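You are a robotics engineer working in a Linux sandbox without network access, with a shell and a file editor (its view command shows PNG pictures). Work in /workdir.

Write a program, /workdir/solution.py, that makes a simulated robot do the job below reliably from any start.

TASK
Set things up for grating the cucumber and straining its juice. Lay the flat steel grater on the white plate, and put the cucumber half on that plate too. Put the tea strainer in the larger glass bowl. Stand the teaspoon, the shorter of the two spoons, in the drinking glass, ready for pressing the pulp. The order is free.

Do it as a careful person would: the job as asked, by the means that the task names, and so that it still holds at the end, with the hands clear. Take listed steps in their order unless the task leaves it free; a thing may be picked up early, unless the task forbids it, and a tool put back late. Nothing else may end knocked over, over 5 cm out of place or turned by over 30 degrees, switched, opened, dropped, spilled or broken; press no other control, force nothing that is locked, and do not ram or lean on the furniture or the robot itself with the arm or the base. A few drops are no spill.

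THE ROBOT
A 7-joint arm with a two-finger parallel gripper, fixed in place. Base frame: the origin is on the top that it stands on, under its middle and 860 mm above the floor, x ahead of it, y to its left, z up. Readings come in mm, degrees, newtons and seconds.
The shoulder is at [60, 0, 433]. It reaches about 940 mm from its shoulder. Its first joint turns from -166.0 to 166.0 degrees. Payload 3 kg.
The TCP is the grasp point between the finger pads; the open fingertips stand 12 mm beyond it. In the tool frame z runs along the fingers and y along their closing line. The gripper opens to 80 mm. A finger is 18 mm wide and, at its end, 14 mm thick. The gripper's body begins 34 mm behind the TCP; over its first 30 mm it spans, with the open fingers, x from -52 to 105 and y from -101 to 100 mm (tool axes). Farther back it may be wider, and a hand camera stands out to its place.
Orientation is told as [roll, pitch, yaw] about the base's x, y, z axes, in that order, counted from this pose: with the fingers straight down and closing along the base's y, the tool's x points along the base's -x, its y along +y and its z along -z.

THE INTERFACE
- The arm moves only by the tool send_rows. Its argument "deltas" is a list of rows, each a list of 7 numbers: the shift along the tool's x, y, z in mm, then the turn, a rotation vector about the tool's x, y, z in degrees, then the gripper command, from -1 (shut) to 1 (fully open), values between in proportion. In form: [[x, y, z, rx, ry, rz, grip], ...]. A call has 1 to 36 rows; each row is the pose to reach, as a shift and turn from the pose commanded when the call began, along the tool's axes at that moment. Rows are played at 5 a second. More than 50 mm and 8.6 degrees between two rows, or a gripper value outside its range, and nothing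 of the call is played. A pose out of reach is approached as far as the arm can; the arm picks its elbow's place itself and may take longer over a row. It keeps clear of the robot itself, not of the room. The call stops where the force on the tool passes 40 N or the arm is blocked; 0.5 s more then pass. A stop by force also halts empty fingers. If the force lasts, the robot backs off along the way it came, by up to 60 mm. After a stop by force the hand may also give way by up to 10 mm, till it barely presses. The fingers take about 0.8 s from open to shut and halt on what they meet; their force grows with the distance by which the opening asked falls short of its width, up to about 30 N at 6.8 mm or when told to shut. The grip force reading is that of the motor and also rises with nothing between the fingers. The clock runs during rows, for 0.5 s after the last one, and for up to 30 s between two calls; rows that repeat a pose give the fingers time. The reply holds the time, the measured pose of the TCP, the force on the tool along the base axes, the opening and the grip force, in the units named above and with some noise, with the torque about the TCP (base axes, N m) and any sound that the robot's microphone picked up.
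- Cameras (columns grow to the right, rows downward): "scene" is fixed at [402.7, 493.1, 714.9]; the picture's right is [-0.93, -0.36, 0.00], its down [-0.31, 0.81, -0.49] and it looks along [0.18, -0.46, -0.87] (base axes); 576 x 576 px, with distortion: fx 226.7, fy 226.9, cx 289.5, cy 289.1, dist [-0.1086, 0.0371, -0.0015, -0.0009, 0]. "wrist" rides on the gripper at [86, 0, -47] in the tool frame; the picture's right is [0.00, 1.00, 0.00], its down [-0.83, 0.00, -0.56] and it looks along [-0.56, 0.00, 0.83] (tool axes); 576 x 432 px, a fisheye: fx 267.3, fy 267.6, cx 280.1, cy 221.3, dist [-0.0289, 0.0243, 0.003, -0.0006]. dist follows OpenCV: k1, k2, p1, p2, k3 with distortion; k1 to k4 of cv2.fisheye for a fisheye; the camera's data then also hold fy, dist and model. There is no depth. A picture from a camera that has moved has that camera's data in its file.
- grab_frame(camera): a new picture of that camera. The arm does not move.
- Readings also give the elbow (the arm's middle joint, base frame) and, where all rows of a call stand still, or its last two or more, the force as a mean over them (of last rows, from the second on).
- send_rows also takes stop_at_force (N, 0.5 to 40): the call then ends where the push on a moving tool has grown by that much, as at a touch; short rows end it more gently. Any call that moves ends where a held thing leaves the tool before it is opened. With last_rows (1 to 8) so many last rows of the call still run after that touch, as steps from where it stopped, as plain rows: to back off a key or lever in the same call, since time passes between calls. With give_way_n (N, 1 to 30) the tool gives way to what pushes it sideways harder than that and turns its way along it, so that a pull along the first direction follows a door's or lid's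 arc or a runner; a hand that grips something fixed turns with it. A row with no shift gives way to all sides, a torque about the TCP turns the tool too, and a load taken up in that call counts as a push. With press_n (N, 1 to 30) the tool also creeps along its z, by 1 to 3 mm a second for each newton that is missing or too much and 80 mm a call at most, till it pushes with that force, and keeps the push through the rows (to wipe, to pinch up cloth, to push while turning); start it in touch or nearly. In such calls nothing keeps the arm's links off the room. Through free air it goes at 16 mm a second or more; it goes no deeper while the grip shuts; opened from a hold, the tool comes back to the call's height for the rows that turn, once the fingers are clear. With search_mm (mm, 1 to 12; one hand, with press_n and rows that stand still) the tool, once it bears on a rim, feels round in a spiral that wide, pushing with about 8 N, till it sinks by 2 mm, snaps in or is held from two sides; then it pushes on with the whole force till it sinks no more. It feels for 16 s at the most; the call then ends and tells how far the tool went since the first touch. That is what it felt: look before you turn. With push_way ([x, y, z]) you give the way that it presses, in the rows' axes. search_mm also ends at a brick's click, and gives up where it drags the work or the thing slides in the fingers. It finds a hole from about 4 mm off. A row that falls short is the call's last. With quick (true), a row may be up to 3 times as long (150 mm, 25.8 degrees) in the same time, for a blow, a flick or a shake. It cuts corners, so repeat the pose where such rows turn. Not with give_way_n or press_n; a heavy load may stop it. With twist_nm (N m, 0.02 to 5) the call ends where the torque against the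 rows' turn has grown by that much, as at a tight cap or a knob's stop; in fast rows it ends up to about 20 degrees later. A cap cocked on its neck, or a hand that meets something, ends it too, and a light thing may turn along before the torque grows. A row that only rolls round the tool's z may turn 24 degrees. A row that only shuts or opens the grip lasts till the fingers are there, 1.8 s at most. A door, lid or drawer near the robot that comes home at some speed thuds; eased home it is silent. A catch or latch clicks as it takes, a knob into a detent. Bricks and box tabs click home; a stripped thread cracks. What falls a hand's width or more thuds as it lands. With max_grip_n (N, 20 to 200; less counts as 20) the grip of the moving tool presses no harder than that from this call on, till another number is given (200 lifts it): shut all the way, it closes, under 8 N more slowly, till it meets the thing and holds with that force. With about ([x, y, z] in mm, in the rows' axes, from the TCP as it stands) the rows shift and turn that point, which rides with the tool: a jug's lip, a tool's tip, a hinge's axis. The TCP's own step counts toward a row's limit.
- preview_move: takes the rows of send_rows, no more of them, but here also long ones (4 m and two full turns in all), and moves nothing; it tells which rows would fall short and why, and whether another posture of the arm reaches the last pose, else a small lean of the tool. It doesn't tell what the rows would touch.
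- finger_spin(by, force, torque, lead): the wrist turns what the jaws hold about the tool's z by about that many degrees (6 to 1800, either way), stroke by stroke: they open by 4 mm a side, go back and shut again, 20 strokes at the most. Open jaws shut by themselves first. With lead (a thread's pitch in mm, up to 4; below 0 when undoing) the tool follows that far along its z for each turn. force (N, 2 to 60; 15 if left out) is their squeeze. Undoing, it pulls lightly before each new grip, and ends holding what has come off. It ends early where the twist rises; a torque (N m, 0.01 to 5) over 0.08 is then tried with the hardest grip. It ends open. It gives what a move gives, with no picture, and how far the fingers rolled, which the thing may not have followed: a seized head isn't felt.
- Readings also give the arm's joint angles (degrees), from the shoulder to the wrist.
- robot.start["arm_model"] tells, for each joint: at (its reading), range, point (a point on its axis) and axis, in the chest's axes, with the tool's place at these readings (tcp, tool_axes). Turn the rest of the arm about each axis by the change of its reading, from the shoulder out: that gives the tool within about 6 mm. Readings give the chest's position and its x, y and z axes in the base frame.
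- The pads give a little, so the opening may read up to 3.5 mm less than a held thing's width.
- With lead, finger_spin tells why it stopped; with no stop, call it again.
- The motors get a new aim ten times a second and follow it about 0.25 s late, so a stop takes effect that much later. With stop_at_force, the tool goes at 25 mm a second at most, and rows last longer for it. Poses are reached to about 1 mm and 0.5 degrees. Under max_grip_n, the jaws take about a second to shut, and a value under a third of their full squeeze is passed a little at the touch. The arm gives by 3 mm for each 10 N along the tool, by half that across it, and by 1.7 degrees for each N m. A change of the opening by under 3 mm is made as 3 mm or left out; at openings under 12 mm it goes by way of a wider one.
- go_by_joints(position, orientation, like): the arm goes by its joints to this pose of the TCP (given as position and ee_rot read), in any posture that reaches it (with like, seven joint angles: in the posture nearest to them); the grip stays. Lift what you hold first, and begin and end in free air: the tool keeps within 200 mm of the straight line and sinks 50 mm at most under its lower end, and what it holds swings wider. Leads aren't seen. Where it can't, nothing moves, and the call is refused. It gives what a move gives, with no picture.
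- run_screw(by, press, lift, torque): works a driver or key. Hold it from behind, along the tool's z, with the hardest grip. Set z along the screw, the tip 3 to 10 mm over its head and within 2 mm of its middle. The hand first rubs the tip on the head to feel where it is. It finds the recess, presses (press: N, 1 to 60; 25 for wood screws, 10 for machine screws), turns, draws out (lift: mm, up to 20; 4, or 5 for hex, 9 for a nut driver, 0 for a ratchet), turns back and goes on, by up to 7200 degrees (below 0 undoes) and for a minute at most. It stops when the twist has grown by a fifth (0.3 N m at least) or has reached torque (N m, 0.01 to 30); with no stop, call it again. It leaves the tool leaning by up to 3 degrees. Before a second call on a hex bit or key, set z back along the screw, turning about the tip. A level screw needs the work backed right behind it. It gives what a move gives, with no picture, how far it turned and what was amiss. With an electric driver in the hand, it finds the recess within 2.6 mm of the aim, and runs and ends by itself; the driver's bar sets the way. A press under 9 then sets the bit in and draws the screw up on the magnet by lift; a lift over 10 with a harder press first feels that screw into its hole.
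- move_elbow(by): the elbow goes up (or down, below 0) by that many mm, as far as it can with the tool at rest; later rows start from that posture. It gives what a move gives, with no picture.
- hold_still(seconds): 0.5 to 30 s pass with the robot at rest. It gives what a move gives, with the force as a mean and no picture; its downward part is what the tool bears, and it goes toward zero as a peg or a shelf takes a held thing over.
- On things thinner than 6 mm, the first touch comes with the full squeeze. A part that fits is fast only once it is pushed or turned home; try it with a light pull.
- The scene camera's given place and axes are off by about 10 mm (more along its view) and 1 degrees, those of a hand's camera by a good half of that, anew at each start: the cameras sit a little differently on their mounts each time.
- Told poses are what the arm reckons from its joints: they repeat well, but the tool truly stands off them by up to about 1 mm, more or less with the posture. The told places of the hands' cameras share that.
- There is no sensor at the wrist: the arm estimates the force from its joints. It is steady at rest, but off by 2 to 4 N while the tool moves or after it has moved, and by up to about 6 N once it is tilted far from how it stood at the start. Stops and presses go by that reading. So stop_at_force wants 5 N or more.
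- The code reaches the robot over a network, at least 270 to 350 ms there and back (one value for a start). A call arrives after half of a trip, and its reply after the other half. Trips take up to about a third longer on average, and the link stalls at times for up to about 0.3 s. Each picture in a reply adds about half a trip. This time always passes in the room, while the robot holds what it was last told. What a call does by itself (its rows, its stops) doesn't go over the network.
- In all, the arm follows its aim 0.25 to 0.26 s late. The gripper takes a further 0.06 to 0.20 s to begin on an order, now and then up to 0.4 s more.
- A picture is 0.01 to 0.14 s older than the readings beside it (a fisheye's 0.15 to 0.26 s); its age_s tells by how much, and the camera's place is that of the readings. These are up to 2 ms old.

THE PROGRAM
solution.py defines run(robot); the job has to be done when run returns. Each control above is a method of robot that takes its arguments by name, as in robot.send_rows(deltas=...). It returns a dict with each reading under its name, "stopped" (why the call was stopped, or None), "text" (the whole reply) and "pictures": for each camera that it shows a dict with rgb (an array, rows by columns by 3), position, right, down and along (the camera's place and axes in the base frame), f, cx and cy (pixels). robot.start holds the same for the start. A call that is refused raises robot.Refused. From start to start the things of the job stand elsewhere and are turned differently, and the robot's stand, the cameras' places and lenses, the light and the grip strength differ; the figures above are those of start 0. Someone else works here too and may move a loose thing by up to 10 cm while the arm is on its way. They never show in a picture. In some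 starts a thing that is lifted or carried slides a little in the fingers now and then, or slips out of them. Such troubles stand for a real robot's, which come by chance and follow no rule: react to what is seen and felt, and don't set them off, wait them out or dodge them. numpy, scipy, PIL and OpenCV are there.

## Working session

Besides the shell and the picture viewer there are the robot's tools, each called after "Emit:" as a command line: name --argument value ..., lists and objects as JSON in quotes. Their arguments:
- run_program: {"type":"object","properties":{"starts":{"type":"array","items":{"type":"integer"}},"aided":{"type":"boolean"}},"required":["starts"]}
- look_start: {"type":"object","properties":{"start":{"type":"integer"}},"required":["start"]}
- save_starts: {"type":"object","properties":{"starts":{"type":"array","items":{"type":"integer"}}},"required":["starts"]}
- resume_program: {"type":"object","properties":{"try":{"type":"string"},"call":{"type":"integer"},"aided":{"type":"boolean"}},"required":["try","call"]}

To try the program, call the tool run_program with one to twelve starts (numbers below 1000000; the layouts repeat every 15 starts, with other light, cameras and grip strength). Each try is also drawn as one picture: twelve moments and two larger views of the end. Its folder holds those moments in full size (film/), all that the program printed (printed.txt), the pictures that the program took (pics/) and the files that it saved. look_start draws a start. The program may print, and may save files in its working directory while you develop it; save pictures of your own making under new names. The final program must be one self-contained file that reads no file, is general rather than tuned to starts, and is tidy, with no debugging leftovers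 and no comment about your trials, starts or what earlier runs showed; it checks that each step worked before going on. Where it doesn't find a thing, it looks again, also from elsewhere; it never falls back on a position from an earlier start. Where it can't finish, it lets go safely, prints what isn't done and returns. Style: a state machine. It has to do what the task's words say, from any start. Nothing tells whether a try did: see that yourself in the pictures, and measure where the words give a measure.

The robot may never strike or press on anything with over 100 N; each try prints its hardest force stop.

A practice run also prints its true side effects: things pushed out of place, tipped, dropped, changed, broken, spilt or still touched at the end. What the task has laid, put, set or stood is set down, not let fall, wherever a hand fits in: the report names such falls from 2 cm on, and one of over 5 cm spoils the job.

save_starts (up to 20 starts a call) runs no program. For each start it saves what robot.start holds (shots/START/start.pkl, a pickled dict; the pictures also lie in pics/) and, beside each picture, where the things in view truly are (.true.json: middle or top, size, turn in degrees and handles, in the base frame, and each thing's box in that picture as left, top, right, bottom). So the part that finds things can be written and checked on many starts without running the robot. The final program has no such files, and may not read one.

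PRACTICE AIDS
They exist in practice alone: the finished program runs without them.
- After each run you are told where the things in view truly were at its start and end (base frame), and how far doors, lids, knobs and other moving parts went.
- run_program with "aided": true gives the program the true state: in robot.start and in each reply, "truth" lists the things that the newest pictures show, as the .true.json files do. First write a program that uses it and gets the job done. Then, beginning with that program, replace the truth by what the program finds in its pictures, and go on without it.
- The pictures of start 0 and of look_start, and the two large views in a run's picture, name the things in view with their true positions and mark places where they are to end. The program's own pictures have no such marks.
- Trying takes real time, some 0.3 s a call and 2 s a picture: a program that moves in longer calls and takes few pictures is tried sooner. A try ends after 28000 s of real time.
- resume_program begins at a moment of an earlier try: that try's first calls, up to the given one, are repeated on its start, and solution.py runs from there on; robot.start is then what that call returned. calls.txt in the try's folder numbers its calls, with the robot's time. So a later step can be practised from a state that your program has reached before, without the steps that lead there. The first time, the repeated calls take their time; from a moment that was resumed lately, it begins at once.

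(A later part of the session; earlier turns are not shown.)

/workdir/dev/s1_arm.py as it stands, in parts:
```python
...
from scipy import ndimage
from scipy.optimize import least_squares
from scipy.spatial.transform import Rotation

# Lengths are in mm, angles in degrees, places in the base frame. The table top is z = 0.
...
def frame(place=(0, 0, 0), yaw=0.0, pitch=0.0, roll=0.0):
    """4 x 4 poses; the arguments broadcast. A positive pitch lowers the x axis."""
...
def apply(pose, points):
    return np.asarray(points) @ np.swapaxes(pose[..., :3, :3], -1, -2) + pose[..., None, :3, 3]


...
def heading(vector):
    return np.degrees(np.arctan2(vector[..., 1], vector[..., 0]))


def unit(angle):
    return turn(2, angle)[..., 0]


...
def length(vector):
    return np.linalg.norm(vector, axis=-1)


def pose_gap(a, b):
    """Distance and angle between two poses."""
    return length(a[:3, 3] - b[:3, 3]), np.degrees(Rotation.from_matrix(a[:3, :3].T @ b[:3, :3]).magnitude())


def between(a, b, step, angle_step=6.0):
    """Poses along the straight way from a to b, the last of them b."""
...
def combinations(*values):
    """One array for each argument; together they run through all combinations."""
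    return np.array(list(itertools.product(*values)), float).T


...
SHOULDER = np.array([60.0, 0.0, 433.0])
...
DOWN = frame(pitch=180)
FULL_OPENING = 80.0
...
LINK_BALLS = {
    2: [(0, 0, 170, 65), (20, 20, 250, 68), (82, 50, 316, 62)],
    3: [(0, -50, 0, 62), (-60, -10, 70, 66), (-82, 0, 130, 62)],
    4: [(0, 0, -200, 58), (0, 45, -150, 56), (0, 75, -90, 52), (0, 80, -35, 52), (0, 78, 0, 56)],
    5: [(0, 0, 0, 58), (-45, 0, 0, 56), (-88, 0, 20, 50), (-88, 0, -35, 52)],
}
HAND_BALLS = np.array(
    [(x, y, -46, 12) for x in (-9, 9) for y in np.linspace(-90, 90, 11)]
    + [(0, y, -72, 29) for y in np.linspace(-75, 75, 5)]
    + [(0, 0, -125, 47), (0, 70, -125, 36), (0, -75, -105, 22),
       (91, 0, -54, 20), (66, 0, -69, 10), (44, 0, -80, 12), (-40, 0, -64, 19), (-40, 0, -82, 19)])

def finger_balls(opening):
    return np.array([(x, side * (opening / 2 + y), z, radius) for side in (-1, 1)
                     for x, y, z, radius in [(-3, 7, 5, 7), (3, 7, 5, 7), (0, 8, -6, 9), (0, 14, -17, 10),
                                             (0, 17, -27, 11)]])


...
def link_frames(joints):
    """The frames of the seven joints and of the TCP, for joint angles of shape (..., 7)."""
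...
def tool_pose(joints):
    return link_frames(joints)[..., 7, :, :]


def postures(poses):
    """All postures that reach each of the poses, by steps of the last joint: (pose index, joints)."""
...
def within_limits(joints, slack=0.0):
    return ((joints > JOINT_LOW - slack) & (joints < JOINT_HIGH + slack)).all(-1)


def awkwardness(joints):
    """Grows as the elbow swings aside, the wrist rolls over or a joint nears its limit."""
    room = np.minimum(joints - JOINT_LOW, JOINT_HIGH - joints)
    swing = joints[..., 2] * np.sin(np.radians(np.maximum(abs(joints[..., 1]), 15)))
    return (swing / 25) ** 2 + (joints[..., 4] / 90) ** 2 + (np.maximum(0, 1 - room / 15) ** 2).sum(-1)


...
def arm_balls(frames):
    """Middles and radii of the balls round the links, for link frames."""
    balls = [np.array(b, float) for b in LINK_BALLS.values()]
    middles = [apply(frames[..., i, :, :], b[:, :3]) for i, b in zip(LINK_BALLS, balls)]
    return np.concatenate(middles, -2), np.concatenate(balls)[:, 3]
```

View /workdir/pics/a.png

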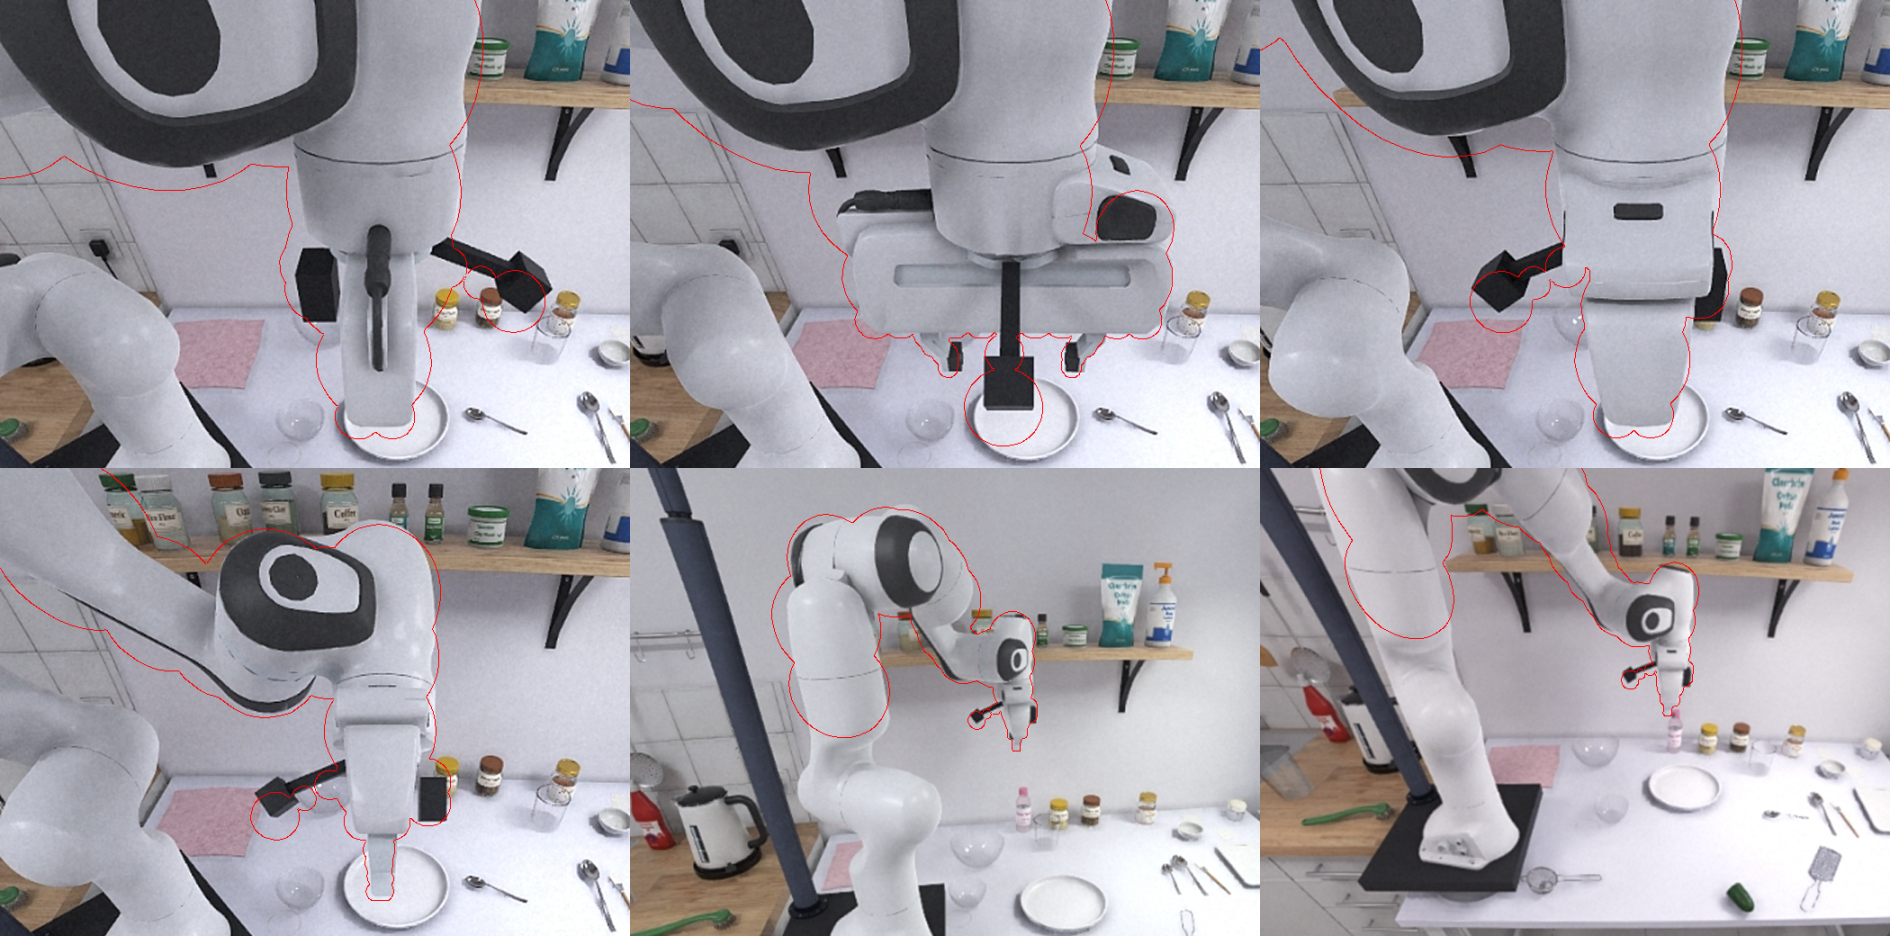

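```bash
cd /workdir/dev; python3 - <<'EOF'
s=open('s1_arm.py').read()
s=s.replace("""(0, 70, -125, 36), (0, -75, -105, 22),
       (91, 0, -54, 20), (66, 0, -69, 10), (44, 0, -80, 12), (-40, 0, -64, 19), (-40, 0, -82, 19)])""","""(0, -68, -128, 38), (0, 75, -105, 22),
       (94, 0, -59, 21), (68, 0, -76, 11), (48, 0, -87, 12), (-40, 0, -64, 19), (-40, 0, -82, 19)])""")
s=s.replace("from scipy.optimize import least_squares\n","from scipy.optimize import least_squares\nfrom scipy.sparse.csgraph import dijkstra\n")
open('s1_arm.py','w').write(s)
EOF
cat > s2_space.py <<'EOF'


# ---------------------------------------------------------------- free space

TABLE_HALF = np.array([750.0, 400.0])       # in the table's frame, y points to the wall
NO_LOAD = np.zeros((0, 4))


@dataclass
class Block:
    """An upright box, rounded by a radius; with no size but the radius it is a cylinder."""
    pose: np.ndarray
    half: tuple
    heights: tuple
    margin: float
    radius: float = 0.0

    def distance(self, points):
        local = abs((points[..., :2] - self.pose[:2, 3]) @ self.pose[:2, :2])
        x, y = local[..., 0] - self.half[0], local[..., 1] - self.half[1]
        side = np.hypot(np.maximum(x, 0), np.maximum(y, 0)) + np.minimum(np.maximum(x, y), 0) - self.radius
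        over = np.maximum(points[..., 2] - self.heights[1], self.heights[0] - points[..., 2])
        outside = np.hypot(np.maximum(side, 0), np.maximum(over, 0))
        return outside + np.minimum(np.maximum(side, over), 0) - self.margin


@dataclass
class Vessel:
    """A hollow round thing, given by the line of its inner wall as (radius, height) points."""
    middle: np.ndarray
    profile: tuple
    margin: float

    def distance(self, points):
        spot = length(points[..., :2] - self.middle[:2]) + 1j * points[..., 2]
        corners = [complex(*corner) for corner in self.profile]
        gaps = [abs(spot - a - np.clip(((spot - a) / (b - a)).real, 0, 1) * (b - a))
                for a, b in zip(corners, corners[1:])]
        return np.min(gaps, axis=0) - self.margin


def block(pose, xs, ys, heights, margin):
    return Block(pose @ frame([np.mean(xs), np.mean(ys), 0]), (np.ptp(xs) / 2, np.ptp(ys) / 2), heights, margin)


def post(place, radius, top, margin):
    return Block(frame([place[0], place[1], 0]), (0, 0), (-50, top), margin, radius)


STAND = [block(frame(), (-190, 151), (-135, 203), (70, 108), 12), post((0, 0), 125, 75, 12),
         post((-155, 170), 32, 1300, 20)]
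COLUMN = [post(SHOULDER, 85, 490, 15), block(frame(), (-95, 110), (-95, 95), (100, 220), 15)]


def furniture(table):
    """The wall with its shelf and brackets, and what stands beyond the table's two ends."""
    return [block(table, (-2000, 2000), (412, 900), (-900, 2000), 15),
            block(table, (-665, 345), (224, 450), (545, 800), 22),
            *[block(table, (x - 15, x + 15), ys, (low, 560), 22)
              for x in (-540, 220) for ys, low in (((370, 450), 355), ((320, 450), 440), ((250, 450), 500))],
            block(table, (-1500, -770), (-230, 450), (-900, 330), 15),
            block(table, (770, 1500), (-230, 450), (-900, 280), 15)]


def clearance(obstacles, middles, radii):
    """The least free distance of balls of shape (..., n, 3) from the obstacles."""
    least = np.full(middles.shape[:-2], np.inf)
    for obstacle in obstacles if len(radii) else ():
        least = np.minimum(least, (obstacle.distance(middles) - radii).min(-1))
    return least


@dataclass
class Space:
    """The obstacles of a move, the opening of the fingers, and balls round what they hold (tool frame)."""
    obstacles: list
    opening: float = FULL_OPENING
    load: np.ndarray = field(default_factory=NO_LOAD.copy)

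    def hand_room(self, poses):
        """Free distance round the hand. Fingers and load may come down to the table, the rest may not."""
        balls = np.vstack([HAND_BALLS, finger_balls(self.opening), self.load])
        middles = apply(poses, balls[:, :3])
        over_table = (middles[..., :len(HAND_BALLS), 2] - HAND_BALLS[:, 3]).min(-1) - 5
        return np.minimum(clearance(self.obstacles + STAND + COLUMN, middles, balls[:, 3]), over_table)

    def arm_room(self, joints):
        middles, radii = arm_balls(link_frames(joints))
        outer = slice(-len(LINK_BALLS[4]) - len(LINK_BALLS[5]), None)
        return np.minimum.reduce([clearance(self.obstacles + STAND, middles, radii),
                                  clearance(COLUMN, middles[..., outer, :], radii[outer]),
                                  (middles[..., 2] - radii).min(-1) - 15])

    def travel_room(self, joints):
        """Free distance for free moves, in which fingers and load keep off the table too."""
        poses = tool_pose(joints)
        balls = np.vstack([finger_balls(self.opening), self.load])
        over_table = (apply(poses, balls[:, :3])[..., 2] - balls[:, 3]).min(-1) - 5
        return np.minimum.reduce([self.hand_room(poses), self.arm_room(joints), over_table])

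    def best_postures(self, poses, near, tries=10):
        """For each pose its cheapest free posture and the cost of that, which is infinite if there is none."""
        best, costs = np.zeros((len(poses), 7)), np.full(len(poses), np.inf)
        index, joints = postures(poses)
        cost = awkwardness(joints) + 0.3 * length(joints - near) / 90
        order = np.lexsort((cost, index))
        rank = np.arange(len(order)) - np.searchsorted(index[order], index[order])
        order = order[(rank % 2 == 0) & (rank < 2 * tries)]
        index, joints = index[order], joints[order]
        room = self.arm_room(joints)
        cost = np.where(room > 0, cost[order] + np.maximum(0, 1 - room / 30) ** 2, np.inf)
        order = np.argsort(-cost)
        best[index[order]], costs[index[order]] = joints[order], cost[order]
        return best, costs

    def route(self, start, goal, margin=15.0):
        """Postures that lead from start to goal by straight, free legs in joint space, or None."""
        ends = np.array([start, goal])
        end_room, end_places = np.minimum(self.travel_room(ends), margin) - 2, tool_pose(ends)[:, :3, 3]

        def free(joints):
            away = length(tool_pose(joints)[:, None, :3, 3] - end_places)
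            return self.travel_room(joints) > np.minimum(margin, (end_room + 0.1 * away).min(-1))

        rng = np.random.default_rng(0)
        for count, spread in ((0, 0), (150, 12), (400, 30)):
            vias = start + rng.random((count, 1)) * (goal - start) + rng.normal(0, spread, (count, 7))
            vias = vias[within_limits(vias)]
            nodes = np.vstack([ends, vias[free(vias)] if count else vias])
            places = tool_pose(nodes)[:, :3, 3]
            costs = length(nodes[:, None] - nodes) + 0.2 * length(places[:, None] - places) + 20
            proven = set()
            for _ in range(1 + count):
                before = dijkstra(costs, indices=0, return_predecessors=True)[1]
                if before[1] < 0:
                    break
                path = [1]
                while path[0] != 0:
                    path.insert(0, before[path[0]])
                for a, b in zip(path, path[1:]):
                    if (a, b) not in proven:
                        steps = int(abs(nodes[a] - nodes[b]).max() / 1.5) + 2
                        if not free(np.linspace(nodes[a], nodes[b], steps)).all():
                            costs[a, b] = costs[b, a] = 0
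                            break
                        proven.add((a, b))
                else:
                    return nodes[path[1:]]
        return None


# ---------------------------------------------------------------- driving the arm

class Trouble(Exception):
    """A step did not come off."""


class Arm:
    """Moves the robot and keeps its newest reading and the pose that it was last told."""

    def __init__(self, robot):
        self.robot = robot
        self.grip = 1.0
        self.take(robot.start)

    def take(self, reading, told=None):
        """Notes a reply; tells whether the tool got to the pose that it was told."""
        self.reading = reading
        roll, pitch, yaw = reading["ee_rot"]
        self.pose = frame(reading["position"], yaw, pitch, roll) @ DOWN
        self.joints = np.array(reading["joint angles"], float)
        self.width = reading["width"]
        distance, angle = pose_gap(self.pose, self.pose if told is None else told)
        arrived = not reading["stopped"] and distance < 2.0 and angle < 1.0
        self.told = told if arrived and told is not None else self.pose
        return arrived

    def play(self, poses, **options):
        """Plays the poses as rows; tells whether all of them were reached."""
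        for first in range(0, len(poses), 36):
            part = np.array(poses[first:first + 36])
            steps = np.linalg.inv(self.told) @ part
            rows = np.column_stack([steps[:, :3, 3], Rotation.from_matrix(steps[:, :3, :3]).as_rotvec(degrees=True),
                                    np.full(len(part), self.grip)])
            if not self.take(self.robot.send_rows(deltas=rows.tolist(), **options), part[-1]):
                return False
        return True

    def glide(self, goal, step=20.0, **options):
        return self.play(between(self.told, goal, step), **options)

    def set_opening(self, opening, **options):
        self.grip = 2 * opening / FULL_OPENING - 1
        self.play([self.told] * 3, **options)

    def swing(self, goal):
        """Goes straight in joint space, in pieces short enough for the tool to keep near each chord."""
        way = np.linspace(self.joints, goal, 21)
        places = tool_pose(way)[:, :3, 3]
        bulge = length(places - np.linspace(places[0], places[-1], 21)).max()
        if bulge > 120 or places[:, 2].min() < min(places[0, 2], places[-1, 2]) - 30:
            return self.swing(way[10]) and self.swing(goal)
        pose = tool_pose(goal)
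        angles = Rotation.from_matrix((pose @ DOWN)[:3, :3]).as_euler("xyz", degrees=True)
        try:
            reply = self.robot.go_by_joints(position=pose[:3, 3].tolist(), orientation=angles.tolist(),
                                            like=np.asarray(goal).tolist())
        except self.robot.Refused as refusal:
            print("move refused:", refusal)
            return False
        return self.take(reply, pose)

    def travel(self, goal, space):
        route = space.route(self.joints, goal)
        return route is not None and all(self.swing(posture) for posture in route)
EOF
cat > collect.py <<'EOF'


import pickle, time
FR={(462,289):(0,0,0),(419,326):(0,0,0),(376,-210):(-45,50,50),(498,227):(0,-50,50),(455,-105):(-45,0,50),(191,-466):(-90,-50,0),(444,209):(0,0,0),(500,142):(0,0,0),(557,322):(0,-100,50),(423,226):(0,0,50),(271,-56):(-90,400,0),(520,169):(0,-50,50),(476,208):(0,-50,50),(557,124):(0,-50,0),(626,180):(0,-100,0)}
CAMERA=frame([86,0,-47]); CAMERA[:3,:3]=np.array([[0,1,0],[-0.8266,0,-0.5627],[-0.5627,0,0.8266]]).T
def look(arm,space,target,dist,slant=0,others=(),wide=None):
    sl,az,roll=combinations((0,15,30,45,55),range(0,360,30),range(0,360,30))
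    cam=frame(target,az,sl)@frame(yaw=roll-az)@frame([0,0,dist])@frame(roll=180)@frame(roll=-12)
    poses=cam@np.linalg.inv(CAMERA)
    cost=((sl-slant)/15)**2*0.7
    for o in others: cost=cost+6*np.maximum(0,(cam[:,:3,0]@o[:3,0]))**2+2*np.maximum(0,1-length(cam[:,:3,3]-o[:3,3])/100)
    if wide is not None: cost=cost+2*(1-(cam[:,:3,0]@unit(wide))**2)
    ok=space.hand_room(poses)>25; poses,cost,cam=poses[ok],cost[ok],cam[ok]
    J,c=space.best_postures(poses,arm.joints); cost=cost+c
    for k in np.argsort(cost)[:5]:
        if not np.isfinite(cost[k]): break
        q0=arm.joints; t0=arm.reading['t']
        ok=arm.travel(J[k],space)
        print('look',np.round(target),ok,round(cost[k],1),J[k].round(),'off',abs(arm.joints-J[k]).max().round(1),'gap',np.round(pose_gap(arm.pose,poses[k]),1),'dq',abs(q0-J[k]).max().round(),'dt',round(arm.reading['t']-t0,1),arm.reading['stopped'])
        if ok: return cam[k]
    print('NO LOOK',target)
def run(robot):
    arm=Arm(robot); T={t['name']:t for t in robot.start['truth']}
    a,bx,by=FR[tuple(int(v) for v in T['plate']['centre'][:2])]
    table=frame(yaw=a)@frame([510-bx,285-by,0]); shots=[]
    def snap(tag,cam='wrist'):
        g=robot.grab_frame(camera=cam)
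        for t in g['truth']: T[t['name']]=t
        shots.append(dict(tag=tag,pic=g['pictures'][cam],pose=arm.pose,width=arm.width,q=arm.joints,truth=g['truth']))
    space=Space(furniture(table)+[block(table,(-150,400),(240,400),(0,153),5),post(T['tumbler']['centre'],42,93,5),post(T['large glass bowl']['centre'],82,70,5)])
    az0=heading(arm.pose[:3,3]-SHOULDER)
    def ring(az): return frame([60,0,0],az)@frame([340,0,320],0,-10)@DOWN
    arm.glide(frame(ring(az0)[:3,3],0)@DOWN,40)
    for az in sorted((-100,-35,30,95),key=lambda v:v*np.sign(-az0+0.1)):
        J,c=space.best_postures(ring(az)[None],arm.joints); ok=arm.travel(J[0],space); print('ring',az,ok,J[0].round(),c.round(1),arm.joints,arm.reading['t']); snap('ring')
    snap('scene','scene')
    for x,y in [(-340,-280),(-60,-280),(220,-280),(260,0),(200,170),(-60,100),(-320,150),(-280,-50)]:
        p=apply(table,[[x,y,0]])[0]
        if length(p[:2]-[0,30])<200: continue
        if look(arm,space,p,330) is not None: snap('survey')
    for name,zc,d in [('large glass bowl',60,200),('plate',20,250),('tumbler',80,190),('teaspoon',5,170),('grater',0,210),('cucumber half',20,170),('tea strainer',25,190)]:
        c=np.array(T[name]['centre']); c[2]=zc; others=[]
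        for k in range(3 if name in('grater','plate','teaspoon') else 2):
            o=look(arm,space,c,d,slant=(0,30,15)[k],others=others)
            if o is not None: snap(name); others.append(o)
    p=apply(table,[[60,-150,0]])[0]
    look(arm,space,p,150,slant=15)
    for w in (80,50,20,0):
        arm.set_opening(w); snap('fingers')
    pickle.dump(dict(shots=shots,table=table,start=robot.start,T=T),open('data.pkl','wb'))
EOF
cat s1_arm.py s2_space.py collect.py > ../solution.py
```

```text
(no output)
```

Emit:
run_program --starts '[12]' --aided true

```text
start 12: the program ran to its end; ended at 113 s after 70 calls; force stops 0; side effects: none; picture: runs/004_start12/film.png
truly, at the start (base frame, mm): grater middle [667.0, -131.0, 2.0], turned -131.0 degrees; plate middle [476.0, 208.0, 11.0], turned 13.0 degrees; cucumber half middle [429.0, -136.0, 19.0], turned 160.0 degrees; tea strainer middle [215.0, -26.0, 24.0], turned 68.0 degrees; large glass bowl middle [271.0, 445.0, 35.0], turned -10.0 degrees; teaspoon middle [850.0, -52.0, 7.0], turned -95.0 degrees; tumbler middle [846.0, 368.0, 46.0], turned -34.0 degrees; small glass bowl middle [224.0, 140.0, 24.0], turned 0.0 degrees
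truly, at the end (base frame, mm): grater middle [667.0, -131.0, 2.0], turned -131.0 degrees; plate middle [476.0, 208.0, 11.0], turned 13.0 degrees; cucumber half middle [429.0, -136.0, 19.0], turned 160.0 degrees; tea strainer middle [215.0, -26.0, 24.0], turned 68.0 degrees; large glass bowl middle [271.0, 445.0, 35.0], turned -10.0 degrees; teaspoon middle [850.0, -52.0, 7.0], turned -95.0 degrees; spoon middle [859.0, 160.0, 9.0], turned 93.0 degrees; mask brush middle [920.0, 141.0, 4.0], turned 98.0 degrees; small glass bowl middle [224.0, 140.0, 24.0], turned 0.0 degrees
truly, parts that move: kitchen scale tare button slides from 0 (shut) to 2 (open) mm: -0 at the start, -0 to -0 on the way, -0 at the end
  5. 65. 21. 60. 88.] off 1.1 gap [0.8 0.4] dq 21.0 dt 2.2 None
look [760. 405.   0.] True 0.2 [23. 50. -1. 72. 27. 52. 97.] off 0.4 gap [0.9 0.3] dq 18.0 dt 2.2 None
look [500. 335.   0.] True 0.3 [30. 32.  1. 97. 11. 70. 25.] off 0.6 gap [0.2 0.2] dq 72.0 dt 3.4 None
look [240. 385.   0.] True 0.7 [ -8.  16.  60. 137.   5.  49.  49.] off 1.8 gap [0.3 0.3] dq 58.0 dt 3.4 None
look [280. 185.   0.] True 0.3 [ 23.  -3.  14. 150.   4.  56.   4.] off 0.5 gap [0.7 0.1] dq 44.0 dt 3.0 None
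look [271. 445.  60.] True 0.4 [ 28.  21.  24. 136.  27.  31.  58.] off 1.1 gap [0.5 0.2] dq 54.0 dt 2.9 None
look [271. 445.  60.] True 0.2 [ 59.  14.   4. 145.  -7.  13.  10.] off 1.2 gap [0.3 0.2] dq 48.0 dt 2.7 None
look [476. 208.  20.] True 0.2 [ 27.  28.  -0. 114.  -1.  60.  -2.] off 0.5 gap [0.5 0.3] dq 47.0 dt 2.9 None
look [476. 208.  20.] True 0.3 [ 31.  33.   0. 107.  -8.  65. -89.] off 1.9 gap [0.4 0.3] dq 86.0 dt 3.8 None
look [476. 208.  20.] True 1.1 [  40.   16.   -5.  136.  -23.   35. -158.] off 2.4 gap [0.3 0.3] dq 69.0 dt 3.4 None
look [846. 368.  80.] True 0.3 [  24.   55.    1.   77.    3.   26. -188.] off 3.5 gap [0.4 0.2] dq 59.0 dt 3.2 None
look [846. 368.  80.] True 0.4 [ 23.  65.   3.  53.   3.  48. -95.] off 1.2 gap [0.9 0.2] dq 91.0 dt 3.7 None
look [850. -52.   5.] True 0.3 [  6.  62.  -5.  75. -27.  36. -95.] off 0.7 gap [1.7 0.2] dq 31.0 dt 3.0 None
look [850. -52.   5.] True 0.5 [ -4.  70.  -0.  55.   6.  49. -38.] off 0.3 gap [1.8 0.2] dq 56.0 dt 3.0 None
look [850. -52.   5.] True 1.3 [-2. 71. -2. 52. -6. 53. 61.] off 2.1 gap [0.4 0.1] dq 99.0 dt 4.6 None
look [ 667. -131.    0.] True 0.2 [-16.  60.   2.  66.   4.  75.  13.] off 0.8 gap [1.1 0.3] dq 47.0 dt 2.9 None
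look [ 667. -131.    0.] True 0.3 [-12.  69.  -0.  50.   1.  87. -77.] off 2.8 gap [0.6 0.3] dq 90.0 dt 3.6 None
look [ 667. -131.    0.] True 1.1 [  -5.   43.   -2.   98.  -14.   49. -149.] off 1.4 gap [0.5 0.2] dq 73.0 dt 3.4 None
look [ 429. -136.   20.] True 0.5 [-11.  30.  -5. 129.  -5.  43. -11.] off 0.3 gap [0.5 0.2] dq 137.0 dt 4.9 None
look [ 429. -136.   20.] True 0.5 [-25.  39.  -3. 114.  10.  63.  61.] off 0.4 gap [0.6 0.3] dq 72.0 dt 3.4 None
look [215. -26.  25.] True 1.0 [-10.  18.   4. 156.  -7.  44.   1.] off 0.4 gap [0.3 0.3] dq 60.0 dt 3.0 None
look [215. -26.  25.] True 1.0 [-23.  27.  -1. 145.   6.  57.  70.] off 1.4 gap [0.7 0.2] dq 69.0 dt 3.3 None
look [620.  85.   0.] True 0.2 [  1.  45.   3. 105.   5.  41.  61.] off 0.5 gap [0.5 0.3] dq 40.0 dt 2.9 None
```

```bash
cd /workdir/dev
sed -i 's/^import pickle, time$/import pickle, time, builtins\ndef print(*a): builtins.print(*a,file=open("log.txt","a"))/' collect.py; cat s1_arm.py s2_space.py collect.py > ../solution.py
```

```text
(no output)
```

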